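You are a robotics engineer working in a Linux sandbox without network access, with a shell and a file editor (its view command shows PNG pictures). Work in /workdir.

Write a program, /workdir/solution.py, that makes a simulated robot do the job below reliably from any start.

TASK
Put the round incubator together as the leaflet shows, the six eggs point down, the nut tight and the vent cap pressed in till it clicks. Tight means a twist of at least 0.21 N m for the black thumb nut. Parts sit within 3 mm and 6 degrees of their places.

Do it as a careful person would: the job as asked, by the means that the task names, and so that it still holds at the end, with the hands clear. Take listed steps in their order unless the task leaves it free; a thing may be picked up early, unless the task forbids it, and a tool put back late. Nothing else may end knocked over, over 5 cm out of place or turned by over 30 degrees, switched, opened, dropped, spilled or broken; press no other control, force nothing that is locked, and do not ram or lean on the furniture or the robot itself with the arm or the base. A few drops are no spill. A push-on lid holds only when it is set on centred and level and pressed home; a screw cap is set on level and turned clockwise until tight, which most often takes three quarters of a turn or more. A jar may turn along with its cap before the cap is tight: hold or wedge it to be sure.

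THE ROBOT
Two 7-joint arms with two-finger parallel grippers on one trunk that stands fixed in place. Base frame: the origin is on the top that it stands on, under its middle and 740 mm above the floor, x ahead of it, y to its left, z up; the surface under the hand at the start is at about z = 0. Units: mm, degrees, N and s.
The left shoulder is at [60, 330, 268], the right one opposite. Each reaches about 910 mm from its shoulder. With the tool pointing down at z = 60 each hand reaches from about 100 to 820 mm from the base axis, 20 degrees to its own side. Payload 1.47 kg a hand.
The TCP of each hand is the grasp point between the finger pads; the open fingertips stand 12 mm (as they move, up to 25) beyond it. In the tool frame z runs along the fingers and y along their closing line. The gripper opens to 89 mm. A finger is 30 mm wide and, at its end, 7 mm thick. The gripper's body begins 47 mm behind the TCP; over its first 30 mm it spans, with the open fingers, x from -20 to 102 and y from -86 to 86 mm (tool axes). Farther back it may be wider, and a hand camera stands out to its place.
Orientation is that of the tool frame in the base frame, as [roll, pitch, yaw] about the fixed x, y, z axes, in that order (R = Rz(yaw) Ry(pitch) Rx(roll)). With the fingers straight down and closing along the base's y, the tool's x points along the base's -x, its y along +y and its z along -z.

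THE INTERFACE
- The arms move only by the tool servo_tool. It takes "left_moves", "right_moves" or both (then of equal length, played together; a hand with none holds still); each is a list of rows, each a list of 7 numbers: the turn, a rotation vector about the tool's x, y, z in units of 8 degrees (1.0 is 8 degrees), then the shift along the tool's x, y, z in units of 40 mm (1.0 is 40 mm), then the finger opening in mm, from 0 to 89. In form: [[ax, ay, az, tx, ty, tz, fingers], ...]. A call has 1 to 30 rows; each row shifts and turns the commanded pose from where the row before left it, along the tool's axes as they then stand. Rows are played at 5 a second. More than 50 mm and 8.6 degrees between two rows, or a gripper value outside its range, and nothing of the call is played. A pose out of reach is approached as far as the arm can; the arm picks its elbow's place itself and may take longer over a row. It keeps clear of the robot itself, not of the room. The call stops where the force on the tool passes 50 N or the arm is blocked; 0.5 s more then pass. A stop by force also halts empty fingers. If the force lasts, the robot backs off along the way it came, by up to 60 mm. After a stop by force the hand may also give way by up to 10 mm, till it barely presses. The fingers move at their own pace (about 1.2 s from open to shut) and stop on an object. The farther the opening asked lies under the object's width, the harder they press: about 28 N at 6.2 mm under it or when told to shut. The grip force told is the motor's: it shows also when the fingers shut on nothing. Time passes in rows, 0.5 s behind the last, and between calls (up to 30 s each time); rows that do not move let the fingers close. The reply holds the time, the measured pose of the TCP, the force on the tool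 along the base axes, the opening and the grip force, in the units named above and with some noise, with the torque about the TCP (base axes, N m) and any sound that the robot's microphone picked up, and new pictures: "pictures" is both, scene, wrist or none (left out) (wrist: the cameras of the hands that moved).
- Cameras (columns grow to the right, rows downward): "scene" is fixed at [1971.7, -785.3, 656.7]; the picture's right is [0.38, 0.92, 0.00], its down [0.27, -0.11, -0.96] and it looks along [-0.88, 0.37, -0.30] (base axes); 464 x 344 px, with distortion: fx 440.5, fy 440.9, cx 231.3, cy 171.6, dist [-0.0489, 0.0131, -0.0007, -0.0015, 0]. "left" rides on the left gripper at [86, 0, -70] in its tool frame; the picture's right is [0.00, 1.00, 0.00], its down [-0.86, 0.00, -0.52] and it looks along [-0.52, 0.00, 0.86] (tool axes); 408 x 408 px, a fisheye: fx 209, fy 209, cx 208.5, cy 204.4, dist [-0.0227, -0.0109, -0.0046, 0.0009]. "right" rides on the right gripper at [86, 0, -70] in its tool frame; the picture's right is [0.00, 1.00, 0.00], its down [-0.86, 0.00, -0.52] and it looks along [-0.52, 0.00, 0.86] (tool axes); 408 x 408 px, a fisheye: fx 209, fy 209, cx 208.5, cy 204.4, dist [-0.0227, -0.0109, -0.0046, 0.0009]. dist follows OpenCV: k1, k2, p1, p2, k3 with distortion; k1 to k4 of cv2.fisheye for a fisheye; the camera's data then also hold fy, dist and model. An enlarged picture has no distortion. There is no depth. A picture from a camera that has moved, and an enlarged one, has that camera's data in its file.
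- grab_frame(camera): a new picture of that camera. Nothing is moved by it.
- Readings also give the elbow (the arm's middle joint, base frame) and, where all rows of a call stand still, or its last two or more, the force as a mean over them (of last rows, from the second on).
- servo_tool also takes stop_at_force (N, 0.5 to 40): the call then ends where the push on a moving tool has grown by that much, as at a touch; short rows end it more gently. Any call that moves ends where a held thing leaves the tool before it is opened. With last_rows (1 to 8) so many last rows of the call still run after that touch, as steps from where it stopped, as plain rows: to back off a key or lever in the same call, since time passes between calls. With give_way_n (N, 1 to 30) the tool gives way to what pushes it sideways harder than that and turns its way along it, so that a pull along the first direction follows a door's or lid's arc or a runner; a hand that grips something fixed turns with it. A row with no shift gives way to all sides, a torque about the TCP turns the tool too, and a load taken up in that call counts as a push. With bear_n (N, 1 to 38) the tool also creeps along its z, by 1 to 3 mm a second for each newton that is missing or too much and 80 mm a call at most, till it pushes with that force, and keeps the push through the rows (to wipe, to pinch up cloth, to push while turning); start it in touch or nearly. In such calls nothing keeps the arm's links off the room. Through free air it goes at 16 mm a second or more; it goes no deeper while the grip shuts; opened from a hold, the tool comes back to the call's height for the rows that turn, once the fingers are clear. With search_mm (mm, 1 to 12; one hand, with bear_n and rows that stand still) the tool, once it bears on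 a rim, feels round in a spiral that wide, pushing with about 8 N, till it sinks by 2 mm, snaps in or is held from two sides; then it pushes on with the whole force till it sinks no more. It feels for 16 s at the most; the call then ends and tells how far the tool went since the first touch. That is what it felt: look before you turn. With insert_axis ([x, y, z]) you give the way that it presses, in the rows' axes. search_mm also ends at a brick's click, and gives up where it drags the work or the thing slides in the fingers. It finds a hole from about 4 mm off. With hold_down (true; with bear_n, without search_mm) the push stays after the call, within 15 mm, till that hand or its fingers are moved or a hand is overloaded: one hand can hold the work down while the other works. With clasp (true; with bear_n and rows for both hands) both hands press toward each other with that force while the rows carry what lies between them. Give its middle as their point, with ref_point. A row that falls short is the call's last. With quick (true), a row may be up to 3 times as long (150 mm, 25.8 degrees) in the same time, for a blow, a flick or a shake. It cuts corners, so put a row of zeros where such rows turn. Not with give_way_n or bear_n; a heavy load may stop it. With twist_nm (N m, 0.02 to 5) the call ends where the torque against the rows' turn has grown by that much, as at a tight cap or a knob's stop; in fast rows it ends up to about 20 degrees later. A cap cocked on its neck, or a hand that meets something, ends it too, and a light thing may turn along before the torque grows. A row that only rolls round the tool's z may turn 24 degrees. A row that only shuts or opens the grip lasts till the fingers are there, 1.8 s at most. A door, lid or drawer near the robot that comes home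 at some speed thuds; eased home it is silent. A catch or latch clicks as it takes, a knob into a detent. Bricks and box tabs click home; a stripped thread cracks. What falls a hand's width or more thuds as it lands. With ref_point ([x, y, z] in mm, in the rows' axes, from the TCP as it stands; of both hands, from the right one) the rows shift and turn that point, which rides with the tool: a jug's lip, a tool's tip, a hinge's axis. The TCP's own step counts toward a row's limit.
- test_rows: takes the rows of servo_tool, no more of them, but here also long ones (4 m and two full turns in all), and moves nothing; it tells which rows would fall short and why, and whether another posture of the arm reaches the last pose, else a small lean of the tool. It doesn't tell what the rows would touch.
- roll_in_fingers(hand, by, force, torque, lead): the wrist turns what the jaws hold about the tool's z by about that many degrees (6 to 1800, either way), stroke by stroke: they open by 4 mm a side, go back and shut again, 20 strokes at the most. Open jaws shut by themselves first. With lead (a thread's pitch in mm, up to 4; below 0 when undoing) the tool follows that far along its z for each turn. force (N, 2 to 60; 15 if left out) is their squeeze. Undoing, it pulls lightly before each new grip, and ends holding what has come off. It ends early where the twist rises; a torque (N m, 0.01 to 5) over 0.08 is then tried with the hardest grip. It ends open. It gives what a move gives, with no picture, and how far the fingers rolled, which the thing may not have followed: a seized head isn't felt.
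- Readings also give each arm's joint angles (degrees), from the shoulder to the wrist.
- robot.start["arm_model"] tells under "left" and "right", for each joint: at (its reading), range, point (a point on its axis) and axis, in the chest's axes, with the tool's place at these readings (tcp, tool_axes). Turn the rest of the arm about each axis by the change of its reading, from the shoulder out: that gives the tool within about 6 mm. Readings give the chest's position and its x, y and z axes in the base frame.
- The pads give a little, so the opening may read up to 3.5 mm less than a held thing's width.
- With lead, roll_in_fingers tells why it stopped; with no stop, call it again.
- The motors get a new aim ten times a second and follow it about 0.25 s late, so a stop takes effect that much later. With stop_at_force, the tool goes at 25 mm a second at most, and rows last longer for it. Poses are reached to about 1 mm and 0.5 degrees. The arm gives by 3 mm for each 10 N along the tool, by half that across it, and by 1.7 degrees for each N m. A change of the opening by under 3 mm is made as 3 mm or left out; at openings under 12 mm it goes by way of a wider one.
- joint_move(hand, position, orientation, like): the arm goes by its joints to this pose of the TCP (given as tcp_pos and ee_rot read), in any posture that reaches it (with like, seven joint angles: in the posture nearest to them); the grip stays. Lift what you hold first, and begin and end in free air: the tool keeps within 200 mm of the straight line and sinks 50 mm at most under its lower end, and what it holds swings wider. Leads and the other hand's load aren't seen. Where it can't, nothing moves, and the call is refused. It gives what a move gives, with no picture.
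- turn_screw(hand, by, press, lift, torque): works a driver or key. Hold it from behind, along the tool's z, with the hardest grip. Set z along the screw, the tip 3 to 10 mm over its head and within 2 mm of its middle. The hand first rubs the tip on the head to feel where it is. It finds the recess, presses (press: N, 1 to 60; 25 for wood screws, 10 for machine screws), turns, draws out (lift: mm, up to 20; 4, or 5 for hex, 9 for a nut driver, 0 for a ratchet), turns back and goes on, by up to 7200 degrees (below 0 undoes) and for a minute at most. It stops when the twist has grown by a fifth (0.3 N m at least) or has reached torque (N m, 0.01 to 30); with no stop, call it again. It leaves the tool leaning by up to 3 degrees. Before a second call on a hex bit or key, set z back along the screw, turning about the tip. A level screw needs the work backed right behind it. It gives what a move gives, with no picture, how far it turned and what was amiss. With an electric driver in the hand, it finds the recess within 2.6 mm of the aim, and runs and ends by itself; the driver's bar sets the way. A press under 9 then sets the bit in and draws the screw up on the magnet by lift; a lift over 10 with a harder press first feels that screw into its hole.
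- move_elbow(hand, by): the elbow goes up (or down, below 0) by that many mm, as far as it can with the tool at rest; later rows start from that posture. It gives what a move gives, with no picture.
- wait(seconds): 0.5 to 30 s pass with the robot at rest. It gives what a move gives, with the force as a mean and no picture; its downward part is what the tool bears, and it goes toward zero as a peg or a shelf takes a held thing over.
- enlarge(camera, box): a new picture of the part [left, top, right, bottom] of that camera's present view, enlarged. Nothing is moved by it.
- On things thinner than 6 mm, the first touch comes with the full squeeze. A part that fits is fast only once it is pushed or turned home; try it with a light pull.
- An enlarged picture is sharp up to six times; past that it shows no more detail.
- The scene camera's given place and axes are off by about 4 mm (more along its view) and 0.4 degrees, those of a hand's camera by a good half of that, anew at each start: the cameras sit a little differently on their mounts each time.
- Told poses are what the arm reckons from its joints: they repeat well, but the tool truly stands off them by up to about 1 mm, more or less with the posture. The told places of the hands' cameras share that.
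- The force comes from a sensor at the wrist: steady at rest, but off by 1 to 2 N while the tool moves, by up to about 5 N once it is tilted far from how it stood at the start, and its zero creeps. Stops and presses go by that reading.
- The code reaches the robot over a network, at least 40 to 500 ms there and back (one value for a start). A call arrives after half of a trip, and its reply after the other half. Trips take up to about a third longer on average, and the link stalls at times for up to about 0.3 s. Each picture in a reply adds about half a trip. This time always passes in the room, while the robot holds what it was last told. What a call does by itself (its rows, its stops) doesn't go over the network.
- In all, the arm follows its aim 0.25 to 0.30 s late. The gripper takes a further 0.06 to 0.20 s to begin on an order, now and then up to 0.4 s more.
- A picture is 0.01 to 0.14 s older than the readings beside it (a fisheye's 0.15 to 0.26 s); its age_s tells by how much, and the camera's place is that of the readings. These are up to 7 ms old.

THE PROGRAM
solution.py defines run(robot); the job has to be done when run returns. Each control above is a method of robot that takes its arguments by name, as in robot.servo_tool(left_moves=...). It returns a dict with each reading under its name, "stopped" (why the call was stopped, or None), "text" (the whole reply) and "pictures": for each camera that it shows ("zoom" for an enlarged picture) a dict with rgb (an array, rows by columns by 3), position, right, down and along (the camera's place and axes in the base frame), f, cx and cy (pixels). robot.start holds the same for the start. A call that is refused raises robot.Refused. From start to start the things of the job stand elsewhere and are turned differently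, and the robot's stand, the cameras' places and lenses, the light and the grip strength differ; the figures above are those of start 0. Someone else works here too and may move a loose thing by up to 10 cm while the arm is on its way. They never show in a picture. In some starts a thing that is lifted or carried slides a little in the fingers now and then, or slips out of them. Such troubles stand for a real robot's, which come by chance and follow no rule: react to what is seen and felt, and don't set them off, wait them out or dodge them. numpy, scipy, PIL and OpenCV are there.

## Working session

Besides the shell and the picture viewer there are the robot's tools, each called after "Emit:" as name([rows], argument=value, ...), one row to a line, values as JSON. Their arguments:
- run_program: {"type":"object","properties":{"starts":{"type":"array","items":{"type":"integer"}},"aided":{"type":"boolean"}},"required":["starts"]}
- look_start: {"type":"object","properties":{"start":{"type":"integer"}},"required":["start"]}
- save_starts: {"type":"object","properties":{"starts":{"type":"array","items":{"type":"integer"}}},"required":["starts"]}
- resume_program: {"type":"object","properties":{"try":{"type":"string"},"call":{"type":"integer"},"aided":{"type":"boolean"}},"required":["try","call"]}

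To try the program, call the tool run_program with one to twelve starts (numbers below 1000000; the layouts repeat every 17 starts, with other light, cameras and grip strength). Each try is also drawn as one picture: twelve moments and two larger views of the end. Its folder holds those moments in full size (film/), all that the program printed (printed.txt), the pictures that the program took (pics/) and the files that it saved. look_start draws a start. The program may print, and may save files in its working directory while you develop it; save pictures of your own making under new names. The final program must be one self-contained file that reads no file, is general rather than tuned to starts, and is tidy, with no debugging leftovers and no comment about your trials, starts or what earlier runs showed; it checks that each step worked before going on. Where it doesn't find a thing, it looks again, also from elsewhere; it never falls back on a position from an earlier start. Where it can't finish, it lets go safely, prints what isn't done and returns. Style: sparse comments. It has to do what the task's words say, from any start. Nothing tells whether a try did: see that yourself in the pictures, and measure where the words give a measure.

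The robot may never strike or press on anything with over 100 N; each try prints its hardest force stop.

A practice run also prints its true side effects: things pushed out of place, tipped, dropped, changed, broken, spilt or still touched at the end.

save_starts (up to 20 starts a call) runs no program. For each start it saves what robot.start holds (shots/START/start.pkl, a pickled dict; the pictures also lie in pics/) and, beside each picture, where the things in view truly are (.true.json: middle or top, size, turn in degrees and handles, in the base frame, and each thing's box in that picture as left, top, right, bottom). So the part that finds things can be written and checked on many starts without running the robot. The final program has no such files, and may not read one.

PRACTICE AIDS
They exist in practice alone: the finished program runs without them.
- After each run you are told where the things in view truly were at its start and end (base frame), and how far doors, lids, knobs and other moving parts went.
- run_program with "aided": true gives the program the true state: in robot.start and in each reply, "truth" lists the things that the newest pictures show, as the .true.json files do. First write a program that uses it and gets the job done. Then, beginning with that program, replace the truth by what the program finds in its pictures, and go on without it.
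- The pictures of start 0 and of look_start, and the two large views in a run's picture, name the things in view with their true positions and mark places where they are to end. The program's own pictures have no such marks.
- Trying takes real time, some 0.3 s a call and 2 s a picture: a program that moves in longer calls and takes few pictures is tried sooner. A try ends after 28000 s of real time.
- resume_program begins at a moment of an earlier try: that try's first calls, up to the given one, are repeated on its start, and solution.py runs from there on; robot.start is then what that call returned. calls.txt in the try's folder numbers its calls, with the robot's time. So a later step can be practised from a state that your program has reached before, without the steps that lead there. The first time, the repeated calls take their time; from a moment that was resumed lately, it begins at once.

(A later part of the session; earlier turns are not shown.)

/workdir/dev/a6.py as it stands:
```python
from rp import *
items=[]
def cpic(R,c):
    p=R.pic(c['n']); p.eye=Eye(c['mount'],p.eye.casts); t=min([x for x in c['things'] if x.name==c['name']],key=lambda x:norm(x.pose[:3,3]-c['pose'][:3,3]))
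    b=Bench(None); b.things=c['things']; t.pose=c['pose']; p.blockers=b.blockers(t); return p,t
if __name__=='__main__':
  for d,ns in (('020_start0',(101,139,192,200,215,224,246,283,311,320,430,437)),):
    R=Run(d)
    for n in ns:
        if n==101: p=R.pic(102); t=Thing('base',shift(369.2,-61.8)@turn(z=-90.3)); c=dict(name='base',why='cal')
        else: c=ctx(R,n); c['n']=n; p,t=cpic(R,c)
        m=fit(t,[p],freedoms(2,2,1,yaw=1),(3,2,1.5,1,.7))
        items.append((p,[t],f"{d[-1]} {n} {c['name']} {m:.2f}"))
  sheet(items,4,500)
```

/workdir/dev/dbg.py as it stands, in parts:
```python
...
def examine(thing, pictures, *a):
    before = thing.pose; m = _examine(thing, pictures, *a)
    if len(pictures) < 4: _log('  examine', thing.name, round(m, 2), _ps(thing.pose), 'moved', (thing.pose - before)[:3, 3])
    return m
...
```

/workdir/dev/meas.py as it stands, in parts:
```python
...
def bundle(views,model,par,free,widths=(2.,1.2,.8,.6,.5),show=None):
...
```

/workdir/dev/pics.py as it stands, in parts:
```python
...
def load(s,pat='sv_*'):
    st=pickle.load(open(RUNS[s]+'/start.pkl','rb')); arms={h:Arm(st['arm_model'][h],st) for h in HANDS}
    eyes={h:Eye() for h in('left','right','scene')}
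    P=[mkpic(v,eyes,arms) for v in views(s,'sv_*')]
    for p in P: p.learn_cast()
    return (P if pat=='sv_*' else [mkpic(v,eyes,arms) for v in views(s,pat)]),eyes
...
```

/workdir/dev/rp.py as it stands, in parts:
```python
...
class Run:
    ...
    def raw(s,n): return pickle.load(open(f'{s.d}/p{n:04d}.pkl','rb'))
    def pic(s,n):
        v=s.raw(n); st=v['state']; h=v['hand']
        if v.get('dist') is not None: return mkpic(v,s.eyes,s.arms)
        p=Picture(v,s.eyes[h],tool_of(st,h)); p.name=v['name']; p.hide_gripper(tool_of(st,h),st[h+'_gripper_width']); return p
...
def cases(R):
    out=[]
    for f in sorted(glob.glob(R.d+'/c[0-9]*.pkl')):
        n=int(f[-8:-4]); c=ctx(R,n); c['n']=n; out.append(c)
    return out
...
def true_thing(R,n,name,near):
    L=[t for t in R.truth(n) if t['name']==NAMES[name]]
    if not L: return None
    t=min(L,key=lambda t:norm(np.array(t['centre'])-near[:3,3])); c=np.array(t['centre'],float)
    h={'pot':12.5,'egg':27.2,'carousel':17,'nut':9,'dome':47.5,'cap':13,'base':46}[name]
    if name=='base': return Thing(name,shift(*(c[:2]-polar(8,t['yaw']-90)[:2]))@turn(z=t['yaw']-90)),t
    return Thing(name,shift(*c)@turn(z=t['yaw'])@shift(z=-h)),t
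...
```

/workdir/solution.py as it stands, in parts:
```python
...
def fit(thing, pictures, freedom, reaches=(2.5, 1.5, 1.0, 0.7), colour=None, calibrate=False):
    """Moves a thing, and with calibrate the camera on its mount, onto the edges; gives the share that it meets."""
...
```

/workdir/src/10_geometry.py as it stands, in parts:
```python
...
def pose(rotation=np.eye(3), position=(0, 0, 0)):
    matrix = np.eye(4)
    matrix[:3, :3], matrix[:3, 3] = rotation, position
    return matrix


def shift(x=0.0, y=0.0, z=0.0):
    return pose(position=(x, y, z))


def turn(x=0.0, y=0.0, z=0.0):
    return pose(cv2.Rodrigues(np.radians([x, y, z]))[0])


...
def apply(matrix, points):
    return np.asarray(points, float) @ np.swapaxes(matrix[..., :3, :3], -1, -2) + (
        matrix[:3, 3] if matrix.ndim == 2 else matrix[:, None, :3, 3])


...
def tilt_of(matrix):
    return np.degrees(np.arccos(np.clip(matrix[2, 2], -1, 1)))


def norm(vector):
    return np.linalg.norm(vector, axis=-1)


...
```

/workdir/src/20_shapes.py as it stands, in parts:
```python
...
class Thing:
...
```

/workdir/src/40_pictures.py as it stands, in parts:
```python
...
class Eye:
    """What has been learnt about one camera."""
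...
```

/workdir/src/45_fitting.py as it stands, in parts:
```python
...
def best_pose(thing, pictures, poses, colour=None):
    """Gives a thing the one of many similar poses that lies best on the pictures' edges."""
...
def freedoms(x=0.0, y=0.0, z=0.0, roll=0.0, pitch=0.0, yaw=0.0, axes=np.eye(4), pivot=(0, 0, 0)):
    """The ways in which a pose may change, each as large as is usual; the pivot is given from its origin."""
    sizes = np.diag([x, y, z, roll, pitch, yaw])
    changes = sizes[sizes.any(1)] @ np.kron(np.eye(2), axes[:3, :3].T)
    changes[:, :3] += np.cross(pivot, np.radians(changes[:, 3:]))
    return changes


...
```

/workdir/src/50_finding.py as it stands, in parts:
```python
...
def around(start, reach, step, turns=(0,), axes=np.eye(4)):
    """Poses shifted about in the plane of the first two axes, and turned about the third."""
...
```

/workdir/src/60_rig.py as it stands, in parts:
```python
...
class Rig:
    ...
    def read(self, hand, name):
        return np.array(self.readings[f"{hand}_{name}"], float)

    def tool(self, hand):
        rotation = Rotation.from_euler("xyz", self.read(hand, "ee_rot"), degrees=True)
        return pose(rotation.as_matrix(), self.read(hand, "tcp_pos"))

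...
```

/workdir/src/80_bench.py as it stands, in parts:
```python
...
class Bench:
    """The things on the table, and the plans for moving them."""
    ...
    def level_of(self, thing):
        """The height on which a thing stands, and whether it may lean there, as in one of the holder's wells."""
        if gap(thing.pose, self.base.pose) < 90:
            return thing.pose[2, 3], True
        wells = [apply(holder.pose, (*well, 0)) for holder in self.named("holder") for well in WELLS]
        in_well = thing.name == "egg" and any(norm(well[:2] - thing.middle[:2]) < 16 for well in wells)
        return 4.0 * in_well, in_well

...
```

```bash
cd /workdir/runs; for s in 2 3 4 8 12; do echo "== $s"; grep -n '!!' 020_start$s/log.txt | cut -c1-150 | awk '{k=$0; sub(/^[^!]*/,"",k); c[k]++; if(c[k]<4) print}' ; done; grep -B7 -A3 'did not get around\|out of reach' 020_start3/log.txt 020_start8/log.txt 020_start12/log.txt -h | cut -c1-190 | head -120
```

```text
== 2
48: 226.6 #143 !! check_base the base has moved
64: 257.4 #161 !! take the carousel is no longer in its place
69: 319.0 #204 !! take the carousel is no longer in its place
74: 326.6 #211 !! take the carousel is no longer in its place
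== 3
8: 116.7 #77 !! take the fingers did not get around the pot
58: 259.8 #168 !! take the carousel is no longer in its place
67: 280.2 #183 !! check_base the base has moved
78: 302.1 #199 !! take the carousel is no longer in its place
84: 315.2 #210 !! take the carousel is no longer in its place
129: 599.0 #299 !! take the fingers did not get around the egg
133: 615.4 #309 !! take the fingers did not get around the egg
137: 623.6 #315 !! take the fingers did not get around the egg
154: 663.1 #341 !! take the right arm cannot go the planned way
252: 901.8 #499 !! take the right arm cannot go the planned way
255: 908.6 #501 !! take the right arm cannot go the planned way
265: 940.0 #516 !! take the egg is no longer in its place
281: 980.8 #543 !! take the egg is no longer in its place
309:1057.5 #592 !! take the dome is no longer in its place
315:1070.0 #603 !! take the dome is no longer in its place
321:1081.9 #614 !! take the dome is no longer in its place
== 4
9: 109.9 #77 !! take the pot is no longer in its place
61: 235.2 #169 !! take the carousel is no longer in its place
116: 582.5 #310 !! take the fingers did not get around the egg
120: 594.4 #319 !! take the fingers did not get around the egg
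123: 604.4 #324 !! take the right arm cannot go the planned way
127: 617.6 #332 !! take the egg is no longer in its place
132: 629.2 #339 !! take the right arm cannot go the planned way
136: 642.4 #347 !! take the fingers did not get around the egg
160: 693.7 #385 !! take the right arm cannot go the planned way
== 8
33: 194.2 #120 !! take the left hand did not get through: out of reach
52: 243.3 #152 !! take the carousel is no longer in its place
58: 257.4 #163 !! take the carousel is no longer in its place
64: 271.4 #174 !! take the carousel is no longer in its place
105: 367.0 #243 !! take the right arm cannot go the planned way
108: 370.0 #245 !! take the right arm cannot go the planned way
111: 374.7 #247 !! take the right arm cannot go the planned way
141: 634.0 #302 !! take the fingers did not get around the egg
145: 642.1 #308 !! take the fingers did not get around the egg
149: 656.5 #317 !! take the fingers did not get around the egg
311:1137.8 #597 !! check_base the base has moved
324:1169.3 #617 !! check_base the base has moved
334:1201.2 #637 !! check_base the base has moved
342:1225.9 #653 !! take the dome is no longer in its place
368:1301.0 #703 !! take the dome is no longer in its place
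384:1345.9 #734 !! take the dome is no longer in its place
== 12
65: 240.1 #174 !! take the carousel is no longer in its place
71: 250.6 #184 !! take the carousel is no longer in its place
77: 264.1 #195 !! take the carousel is no longer in its place
  47.6 #41 stock [('base', [434.0, 45.0], 0), ('carousel', [653.0, 6.0], 0), ('dome', [209.0, -85.0], 0), ('holder', [195.0, 100.0], 0), ('pot', [825.0, 31.0], 0), ('pot', [610.0, 190.0], 0)
  72.8 #54 calibrate right 0.69 [-1.03  1.51  3.56 -0.11 -0.16  0.02] [430.1  45.6   0. ] tilt 0.0 yaw 90.0
  92.9 #69 calibrate left 0.7 [-0.43  0.14  0.66  0.01 -0.21 -0.02] [431.6  44.7   0. ] tilt 0.0 yaw 90.1
  92.9 #69 refined [('base', [432.0, 45.0], 0), ('carousel', [651.0, 8.0], 0), ('dome', [213.0, -89.0], 0), ('holder', [195.0, 100.0], 0), ('pot', [823.0, 29.0], 0), ('pot', [609.0, 187.0], 
  92.9 #69 PLAN pot left [823.5  28.7   0. ] tilt 0.0 yaw 0.0 lean 24 heading -15 -> [476.7  18.8  14. ] tilt 0.0 yaw -14.9 final
 111.4 #74   examine pot 0.92 [826.6  28.5   0. ] tilt 0.0 yaw 0.0 moved [ 3.15 -0.24  0.  ]
 116.7 #77   examine pot 0.91 [827.   28.6   0. ] tilt 0.0 yaw 0.0 moved [0.44 0.1  0.  ]
 116.7 #77 !! take the fingers did not get around the pot
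 116.7 #77 PLAN pot left [609.  186.6   0. ] tilt 0.0 yaw 0.0 lean 0 heading -15 -> [476.7  18.8  14. ] tilt 0.0 yaw -14.9 final
 125.9 #83   examine pot 0.98 [611.8 188.6   0. ] tilt 0.0 yaw 0.0 moved [2.78 1.94 0.  ]
 131.3 #86   examine pot 0.79 [612.4 188.3   0. ] tilt 0.0 yaw 0.0 moved [ 0.61 -0.32  0.  ]
--
 409.5 #281   base 0.67 [430.1  45.2   0. ] tilt 0.0 yaw 90.1
 517.9 #284       truth black thumb nut [430.0, 45.0, 87.0] tilt 0 yaw -176.0
 579.4 #285     roll_in_fingers {'hand': 'right', 'by': 720, 'force': 20, 'torque': 0.28, 'lead': 1.0} stopped: the twist at the wrist rose to the torque asked for heard: None
 592.1 #293   tighten [0.41 0.35 0.34 0.38 0.3 ]
 592.1 #293 PLAN egg right [368.8 -98.1   0. ] tilt 0.0 yaw 0.0 lean 0 heading 30 -> [401.3  -5.1  46. ] tilt 0.0 yaw 15.1 final
 594.3 #296   examine egg 0.72 [367.8 -98.3   0. ] tilt 0.0 yaw 0.0 moved [-1.01 -0.22  0.  ]
 599.0 #299   examine egg 0.49 [379.6 -86.2  18.1] tilt 84.0 yaw -53.1 moved [11.77 12.08 18.12]
 599.0 #299 !! take the fingers did not get around the egg
 599.0 #299 PLAN egg left [320.  234.5   0. ] tilt 0.0 yaw 0.0 lean 0 heading -15 -> [401.   95.3  46. ] tilt 0.0 yaw -14.9 final
 610.6 #306   examine egg 0.7 [319.8 233.5   0. ] tilt 0.0 yaw 0.0 moved [-0.21 -1.01  0.  ]
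 615.4 #309   examine egg 0.53 [337.  233.8  18.1] tilt 84.0 yaw 77.0 moved [17.18  0.24 18.12]
 615.4 #309 !! take the fingers did not get around the egg
 615.4 #309 PLAN egg left [416.3 215.1   0. ] tilt 0.0 yaw 0.0 lean 0 heading -15 -> [401.   95.3  46. ] tilt 0.0 yaw -14.9 final
 618.8 #312   examine egg 0.73 [416.2 213.8   0. ] tilt 0.0 yaw 0.0 moved [-0.12 -1.32  0.  ]
 623.6 #315   examine egg 0.56 [434.6 208.3  18.1] tilt 84.0 yaw 68.3 moved [18.41 -5.52 18.12]
 623.6 #315 !! take the fingers did not get around the egg
 623.6 #315 PLAN egg right [228.5 311.    0. ] tilt 0.0 yaw 0.0 lean 12 heading 75 -> [401.3  -5.1  46. ] tilt 0.0 yaw -29.9 final
 636.3 #322   examine egg 0.89 [226. 312.   0.] tilt 0.0 yaw 0.0 moved [-2.51  1.07  0.  ]
 640.9 #325   examine egg 0.81 [226.3 312.1   0. ] tilt 0.0 yaw 0.0 moved [0.28 0.05 0.  ]
--
 658.7 #338   inspect 0.96 [-0.85 -1.3  -1.21] tilt 1.9
 658.7 #338 PLAN egg right [52.8 98.2  0. ] tilt 0.0 yaw 0.0 lean 0 heading 90 -> [401.1  95.7  46. ] tilt 0.0 yaw -15.3 final
 663.1 #341     test right hand would fall short: row 1, 2, 3, 4, 5, 6, 7, 8, 9, 10, 11, 12, 13 (row 1: the arm would meet the other arm; short by 187.0 mm and 0.0 degrees; another posture o
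 663.1 #341 !! take the right arm cannot go the planned way
 663.1 #341 PLAN egg right [52.8 98.2  0. ] tilt 0.0 yaw 0.0 lean 0 heading -225 -> [371.8  45.7  46. ] tilt 0.0 yaw -0.3 final
 667.9 #345   examine egg 0.67 [48.6 99.2  0. ] tilt 0.0 yaw 0.0 moved [-4.2   1.05  0.  ]
 672.8 #348   examine egg 0.53 [ 35.3 112.   18.1] tilt 84.0 yaw 48.7 moved [-13.36  12.75  18.12]
 672.8 #348 !! take the fingers did not get around the egg
 672.8 #348 PLAN egg right [247.9 216.6   0. ] tilt 0.0 yaw 0.0 lean 0 heading 60 -> [487.8  45.   46. ] tilt 0.0 yaw -15.3 final
 681.9 #354   examine egg 0.86 [246.3 217.1   0. ] tilt 0.0 yaw 0.0 moved [-1.6   0.54  0.  ]
 686.2 #357   examine egg 0.48 [246.3 217.2   0. ] tilt 0.0 yaw 0.0 moved [-0.01  0.07  0.  ]
--
 704.7 #370   inspect 0.91 [ 0.89 -0.92 -1.05] tilt 2.0
 704.7 #370 PLAN egg right [337.  233.8  18.1] tilt 84.0 yaw 77.0 lean 24 heading -189 -> [300. 260.   0.] tilt 0.0 yaw -60.0 relay
 712.6 #375   examine egg 0.94 [317.8 235.3   0. ] tilt 0.0 yaw 77.0 moved [-19.13   1.53 -18.12]
 712.6 #375   take False 59.5 0.1
 712.6 #375 PLAN egg right [317.8 235.3   0. ] tilt 0.0 yaw 77.0 lean 0 heading 62 -> [401.5  95.1  46. ] tilt 0.0 yaw 89.6 final
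 717.1 #378   examine egg 0.83 [318.  235.1   0. ] tilt 0.0 yaw 77.0 moved [ 0.16 -0.17  0.  ]
 721.6 #381   examine egg 0.57 [326.7 251.4  18.1] tilt 84.0 yaw 146.4 moved [ 8.68 16.22 18.12]
 721.6 #381 !! take the fingers did not get around the egg
 721.6 #381 PLAN egg left [326.7 251.4  18.1] tilt 84.0 yaw 146.4 lean 24 heading -122 -> [300. 260.   0.] tilt 0.0 yaw 165.0 relay
 734.4 #388   examine egg 0.59 [319.  232.8   0. ] tilt 0.0 yaw 146.4 moved [ -7.69 -18.58 -18.12]
 734.4 #388   take False 59.8 0.0
 734.4 #388 PLAN egg left [319.  232.8   0. ] tilt 0.0 yaw 146.4 lean 0 heading -64 -> [372.1  45.1  46. ] tilt 0.0 yaw 164.6 final
 738.0 #391   examine egg 0.81 [319.3 233.6   0. ] tilt 0.0 yaw 146.4 moved [0.31 0.78 0.  ]
 742.6 #394   examine egg 0.46 [331.  221.2  18.1] tilt 84.0 yaw -148.6 moved [ 11.71 -12.32  18.12]
 742.6 #394 !! take the fingers did not get around the egg
 742.6 #394 PLAN egg right [331.  221.2  18.1] tilt 84.0 yaw -148.6 lean 24 heading -237 -> [300. 260.   0.] tilt 0.0 yaw 150.0 relay
 754.4 #401   examine egg 0.63 [317.6 235.7   0. ] tilt 0.0 yaw -148.6 moved [-13.36  14.5  -18.12]
 754.4 #401   take False 59.5 0.0
--
 809.2 #442   inspect 0.88 [-1.52  1.9  -0.82] tilt 2.3
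 809.2 #442 PLAN egg left [379.6 -86.2  18.1] tilt 84.0 yaw -53.1 lean 0 heading -144 -> [364.  -98.   18.1] tilt 84.0 yaw 36.9 relay
 819.7 #448   examine egg 0.88 [368.2 -99.4   0. ] tilt 0.0 yaw -53.1 moved [-11.4  -13.19 -18.12]
 819.7 #448   take False 59.8 0.1
 819.7 #448 PLAN egg left [368.2 -99.4   0. ] tilt 0.0 yaw -53.1 lean 0 heading -53 -> [459.5  94.7  46. ] tilt 0.0 yaw -45.4 final
 823.7 #451   examine egg 0.81 [368.8 -99.8   0. ] tilt 0.0 yaw -53.1 moved [ 0.62 -0.38  0.  ]
 828.1 #454   examine egg 0.56 [ 381.  -113.2   18.1] tilt 84.0 yaw 1.1 moved [ 12.13 -13.41  18.12]
 828.1 #454 !! take the fingers did not get around the egg
 828.1 #454 PLAN egg right [ 381.  -113.2   18.1] tilt 84.0 yaw 1.1 lean 6 heading -234 -> [ 358.  -136.    18.1] tilt 84.0 yaw -88.9 relay
 841.0 #461   examine egg 0.68 [367.4 -98.1   0. ] tilt 0.0 yaw 1.1 moved [-13.52  15.13 -18.12]
 841.0 #461   take False 59.5 0.1
 841.0 #461 PLAN egg right [367.4 -98.1   0. ] tilt 0.0 yaw 1.1 lean 0 heading -14 -> [372.1  45.1  46. ] tilt 0.0 yaw 89.6 final
 850.2 #466   examine egg 0.69 [367.9 -99.1   0. ] tilt 0.0 yaw 1.1 moved [ 0.49 -0.99  0.  ]
 855.0 #469   examine egg 0.55 [ 385.7 -103.8   18.1] tilt 84.0 yaw 75.9 moved [17.76 -4.72 18.12]
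 855.0 #469 !! take the fingers did not get around the egg
 855.0 #469 PLAN egg left [ 385.7 -103.8   18.1] tilt 84.0 yaw 75.9 lean 36 heading -11 -> [580. -80.   0.] tilt 0.0 yaw 135.0 relay
 867.2 #476   examine egg 0.72 [368.7 -99.4   0. ] tilt 0.0 yaw 75.9 moved [-17.03   4.38 -18.12]
 867.2 #476   take False 59.8 0.1
--
 944.2 #520   find_again egg [51.4 97.5  0. ] tilt 0.0 yaw 0.0
 944.2 #520 PLAN egg right [51.4 97.5  0. ] tilt 0.0 yaw 0.0 lean 0 heading 90 -> [459.9  94.5  46. ] tilt 0.0 yaw 44.7 final
 950.7 #523     test right hand would fall short: row 1, 2, 3, 4, 5, 6, 7, 8, 9, 10, 11, 12, 13, 14, 15 (row 1: the arm would meet the other arm; short by 185.0 mm and 0.0 degrees; another p
 950.7 #523 !! take the right arm cannot go the planned way
 950.7 #523 PLAN egg right [51.4 97.5  0. ] tilt 0.0 yaw 0.0 lean 0 heading -225 -> [459.9  94.5  46. ] tilt 0.0 yaw -0.3 final
 955.4 #527   examine egg 0.69 [49.1 99.2  0. ] tilt 0.0 yaw 0.0 moved [-2.39  1.71  0.  ]
 960.0 #530   examine egg 0.57 [ 36.1 112.9  18.1] tilt 84.0 yaw 38.2 moved [-12.98  13.71  18.12]
 960.0 #530 !! take the fingers did not get around the egg
 960.0 #530 PLAN egg left [ 36.1 112.9  18.1] tilt 84.0 yaw 38.2 lean 0 heading -51 -> [294.6 249.9  18.1] tilt 84.0 yaw 68.2 relay
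 973.7 #537   examine egg 0.64 [51.7 96.4  0. ] tilt 0.0 yaw 38.2 moved [ 15.58 -16.54 -18.12]
 973.7 #537   take False 59.5 0.1
--
 985.0 #547   find_again egg [50.9 97.3  0. ] tilt 0.0 yaw 0.0
 985.0 #547 PLAN egg right [50.9 97.3  0. ] tilt 0.0 yaw 0.0 lean 0 heading 90 -> [459.9  94.5  46. ] tilt 0.0 yaw 44.7 final
 992.5 #550     test right hand would fall short: row 1, 2, 3, 4, 5, 6, 7, 8, 9, 10, 11, 12, 13, 14, 15 (row 1: the arm would meet the other arm; short by 185.0 mm and 0.0 degrees; another p
 992.5 #550 !! take the right arm cannot go the planned way
 992.5 #550 PLAN egg right [50.9 97.3  0. ] tilt 0.0 yaw 0.0 lean 0 heading -225 -> [459.9  94.5  46. ] tilt 0.0 yaw -0.3 final
 997.1 #554   examine egg 0.72 [48.9 99.   0. ] tilt 0.0 yaw 0.0 moved [-1.99  1.64  0.  ]
1001.8 #557   examine egg 0.53 [ 35.8 112.1  18.1] tilt 84.0 yaw 39.4 moved [-13.11  13.16  18.12]
1001.8 #557 !! take the fingers did not get around the egg
1001.8 #557 PLAN egg left [ 35.8 112.1  18.1] tilt 84.0 yaw 39.4 lean 0 heading -50 -> [294.4 249.4  18.1] tilt 84.0 yaw 69.4 relay
1015.2 #564   examine egg 0.68 [51.7 96.3  0. ] tilt 0.0 yaw 39.4 moved [ 15.83 -15.8  -18.12]
1015.2 #564   take False 59.5 0.1
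--
 172.3 #107   base 0.79 [401.8  19.4   0. ] tilt 0.0 yaw -4.6
 177.9 #109       truth water pot [379.0, 67.0, 38.0] tilt 0 yaw -71.0
 183.7 #113     servo_tool {'stop_at_force': 5} stopped: stopped in row 7 (left hand): touch heard: None
 183.7 #113       truth water pot [380.0, 67.0, 27.0] tilt 0 yaw -71.0
 183.7 #113   lower -0.2 [ 0.66 -0.42] [0.3 0.4 1. ]
 186.3 #116   inspect 0.93 [ 0.3  -0.86  0.18] tilt 0.3
 186.3 #116 PLAN pot left [  14.6 -160.2    0. ] tilt 0.0 yaw 0.0 lean 12 heading -90 -> [453.6  15.3  14. ] tilt 0.0 yaw 70.4 final
 194.2 #120 !! take the left hand did not get through: out of reach
 194.2 #120 PLAN pot left [  14.6 -160.2    0. ] tilt 0.0 yaw 0.0 lean 12 heading -135 -> [453.6  15.3  14. ] tilt 0.0 yaw 115.4 final
 197.2 #123   examine pot 0.97 [  11.9 -165.5    0. ] tilt 0.0 yaw 0.0 moved [-2.62 -5.29  0.  ]
 197.2 #123   take False 59.6 0.1
--
 605.4 #285     roll_in_fingers {'hand': 'left', 'by': 720, 'force': 20, 'torque': 0.28, 'lead': 1.0} stopped: the twist at the wrist rose to the torque asked for heard: None
 612.5 #289       truth water pot [383.0, 69.0, 27.0] tilt 0 yaw -75.0
```

```bash
cd /workdir/dev; cat > b5.py <<'EOF'
from a6 import *
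import collections
D,mounts,groups,obs=pickle.load(open('/tmp/bundle.pkl','rb'))
T=collections.defaultdict(list)
for d in ('020_start0','020_start3','020_start4','020_start8','020_start12'):
    R=Run(d); cal={}
    for gi,g in enumerate(groups):
        if g['why']=='cal' and g['d']==d:
            oo=[o for o in obs if o['g']==gi]; P=[R.pic(int(o['n'])) for o in oo]; e=Eye(np.zeros(6),P[0].eye.casts)
            for p in P: p.eye=e
            base=Thing('base',g['P']@shift(2,2)); loose=freedoms(4,4,.4,yaw=3); fit(base,P,loose,(10,7,5,3,2),'teal',calibrate=True); fit(base,P,loose,(1.5,1,.7,.7),calibrate=True); cal[oo[0]['key'][1]]=e.mount
    last=None; cnt=collections.Counter()
    for c in cases(R):
        h=R.raw(c['n'])['hand']; c['mount']=cal[h]
        if c['why']=='find_again': continue
        cnt[c['name'],c['why']]+=1
        if cnt[c['name'],c['why']]>(6 if c['name']=='dome' else 16): continue
        p,t=cpic(R,c); tt=true_thing(R,c['n'],c['name'],t.pose); k=t.kind; tool=p.tool
        if not tt or norm(tt[0].middle-t.middle)>25: continue
        loc=lambda a,b: tool[:3,:3].T@(apply(a,k.middle)-apply(b,k.middle))
        if c['why']=='locate':
            if last and last[0]==c['n']-3:
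                t.pose=last[1]; m=fit(t,[p],freedoms(2,2,yaw=bool(k.turns)),(3,2,1.5,1,.7)); T[t.name,'second'].append([m,*loc(t.pose,last[1]),0]); last=None
            else:
                b=Bench(None); b.things=c['things']; m=examine(t,[p],*b.level_of(t)); last=(c['n'],t.pose); T[t.name,'hover'].append([m,*(t.middle-tt[0].middle),tilt_of(t.pose)-tt[1]['tilt']])
        elif c['why']=='check_hold':
            P0=t.pose; m=fit(t,[p],freedoms(1,.5,.4,0,1,2*bool(k.turns),tool,t.middle-t.pose[:3,3])); T[t.name,'hold'].append([m,*loc(t.pose,P0),tilt_of(t.pose)])
            t.pose=P0; best_pose(t,[p],around(t.pose,10,1,(0,),tool@turn(x=90))); m=fit(t,[p],freedoms(3,.5,3,0,6,2*bool(k.turns),tool,t.middle-t.pose[:3,3]),(3,2.5,2,1.5,1,.7,.7)); T[t.name,'slid'].append([m,*loc(t.pose,P0),tilt_of(t.pose)])
        elif c['why']=='inspect':
            P0=t.pose; m=fit(t,[p],freedoms(2,2,1,5,5,pivot=k.middle),(3,2,1.5,1,.7,.7)); T[t.name,'inspect'].append([m,*loc(t.pose,P0),tilt_of(t.pose)])
        else:
            P0=t.pose; m=fit(t,[p],freedoms(2,2,.4,yaw=bool(k.turns)),(3,2,1.5,1,.7)); T[t.name,'guide'].append([m,*loc(t.pose,P0),0])
for k in sorted(T): v=np.array(T[k]); print(k,len(v),'met min %.2f'%v[:,0].min(),'med',np.median(v,0),'sd',v.std(0),'max',abs(v).max(0)[1:])
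EOF
python b5.py
```

```text
('base', 'guide') 20 met min 0.31 med [ 0.76 -0.15  0.   -0.01  0.  ] sd [0.15 0.39 0.66 0.2  0.  ] max [1.16 1.74 0.53 0.  ]
('carousel', 'guide') 48 met min 0.35 med [ 0.87 -0.04 -0.08  0.55  0.  ] sd [0.1  0.89 0.62 0.23 0.  ] max [2.56 1.88 0.94 0.  ]
('carousel', 'hold') 6 met min 0.84 med [ 0.91 -0.16  0.05  0.34  0.22] sd [0.03 0.32 0.45 0.74 0.25] max [0.82 0.86 1.61 0.84]
('carousel', 'hover') 28 met min 0.55 med [ 0.77 -0.44  0.61 -0.    0.  ] sd [0.12 1.34 0.89 0.   0.  ] max [2.14 2.28 0.   0.  ]
('carousel', 'inspect') 4 met min 0.67 med [ 0.84  0.37 -0.17  0.56  0.25] sd [0.1  0.35 0.19 0.23 0.14] max [0.68 0.35 0.91 0.49]
('carousel', 'second') 26 met min 0.46 med [ 0.59  0.18 -0.02  0.    0.  ] sd [0.09 0.21 0.25 0.03 0.  ] max [0.58 0.74 0.13 0.  ]
('carousel', 'slid') 6 met min 0.84 med [ 0.91 -0.16  0.05  0.35  0.22] sd [0.03 0.32 0.45 0.75 0.25] max [0.83 0.86 1.64 0.83]
('dome', 'hold') 12 met min 0.86 med [ 0.88 -0.53 -0.14 -0.04  0.29] sd [0.01 0.51 0.58 0.64 0.15] max [1.18 1.13 1.22 0.64]
('dome', 'hover') 9 met min 0.62 med [ 0.86 -0.06  0.78 -0.5   0.  ] sd [0.08 0.54 0.93 0.   0.  ] max [1.35 1.28 0.5  0.  ]
('dome', 'second') 9 met min 0.36 med [ 0.8   0.04 -0.19  0.    0.  ] sd [0.21 0.23 0.15 0.   0.  ] max [0.6  0.29 0.   0.  ]
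('dome', 'slid') 12 met min 0.88 med [ 0.89 -0.6  -0.14 -0.04  0.33] sd [0.01 0.6  0.58 0.75 0.15] max [1.28 1.13 1.4  0.59]
('egg', 'hold') 23 met min 0.66 med [ 0.85 -0.41  0.32  0.52  1.  ] sd [0.07 0.6  0.55 0.23 1.75] max [1.59 1.12 0.76 6.95]
('egg', 'hover') 34 met min 0.63 med [0.9  0.14 0.07 0.2  0.  ] sd [0.07 0.8  0.72 0.15 1.15] max [1.68 1.61 0.45 5.24]
('egg', 'inspect') 23 met min 0.83 med [ 0.94 -0.34 -0.07  0.44  1.87] sd [0.03 0.46 0.5  0.27 0.75] max [1.43 1.16 1.23 3.71]
('egg', 'second') 27 met min 0.00 med [0.68 0.12 0.12 0.   0.  ] sd [0.18 0.33 0.28 0.04 0.  ] max [0.96 0.8  0.16 0.  ]
('egg', 'slid') 23 met min 0.74 med [ 0.9  -0.94  0.34  1.24  0.62] sd [0.05 0.56 0.54 0.39 1.07] max [2.12 1.08 2.08 3.61]
('nut', 'hold') 9 met min 0.82 med [ 0.9  -0.11 -0.04  0.01  0.43] sd [0.04 0.66 0.56 0.49 0.27] max [1.64 1.31 0.83 0.97]
('nut', 'hover') 5 met min 0.73 med [ 0.8   0.63 -0.5   0.    0.  ] sd [0.06 0.64 0.32 0.   0.  ] max [1.63 0.8  0.   0.  ]
('nut', 'inspect') 4 met min 0.73 med [ 0.84 -0.17  0.11  0.6   0.56] sd [0.05 0.38 0.44 0.29 0.23] max [0.87 0.53 1.   0.82]
('nut', 'second') 5 met min 0.72 med [ 0.82  0.17 -0.02 -0.    0.  ] sd [0.05 0.29 0.27 0.09 0.  ] max [0.46 0.48 0.2  0.  ]
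('nut', 'slid') 9 met min 0.79 med [ 0.95  0.17 -0.05  0.03  0.36] sd [0.05 1.07 0.55 0.93 0.33] max [2.39 1.3  1.35 1.06]
('pot', 'hold') 19 met min 0.30 med [ 0.95 -1.15 -0.06  0.41  0.41] sd [0.17 0.57 0.66 0.32 0.53] max [1.8  1.45 0.98 2.53]
('pot', 'hover') 25 met min 0.34 med [ 0.96  0.58 -0.25 -0.5   0.  ] sd [0.13 0.98 0.78 0.   0.  ] max [2.58 2.27 0.5  0.  ]
('pot', 'inspect') 15 met min 0.95 med [ 0.97 -0.36 -0.08  0.38  0.24] sd [0.01 0.42 0.47 0.32 0.08] max [1.03 0.87 0.91 0.38]
('pot', 'second') 20 met min 0.31 med [0.88 0.19 0.02 0.   0.  ] sd [0.13 0.37 0.46 0.25 0.  ] max [0.71 1.23 0.72 0.  ]
('pot', 'slid') 19 met min 0.41 med [ 0.93 -1.55 -0.06  0.81  0.83] sd [0.19 2.38 0.54 2.27 0.9 ] max [9.31 1.24 6.36 3.78]
```

```bash
cd /workdir/dev; python - <<'EOF'
s=open('b5.py').read()
s=s.replace("for k in sorted(T)","for k in ()")
s=s.replace("T=collections.defaultdict(list)","T=collections.defaultdict(list); W=[]")
s=s.replace("\nfor k in ()","\n        W.append((m,p,copy(t),f\"{d[9:]} {c['n']} {c['name']} {c['why'][-4:]} {m:.2f}\")); W=sorted(W,key=lambda w:w[0])[:16]\nfor k in ()")
s+="\nsheet([(p,[t],l) for m,p,t,l in W],4,480)\n"
open('b6.py','w').write(s)
EOF
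python b6.py
```

```text
(no output)
```

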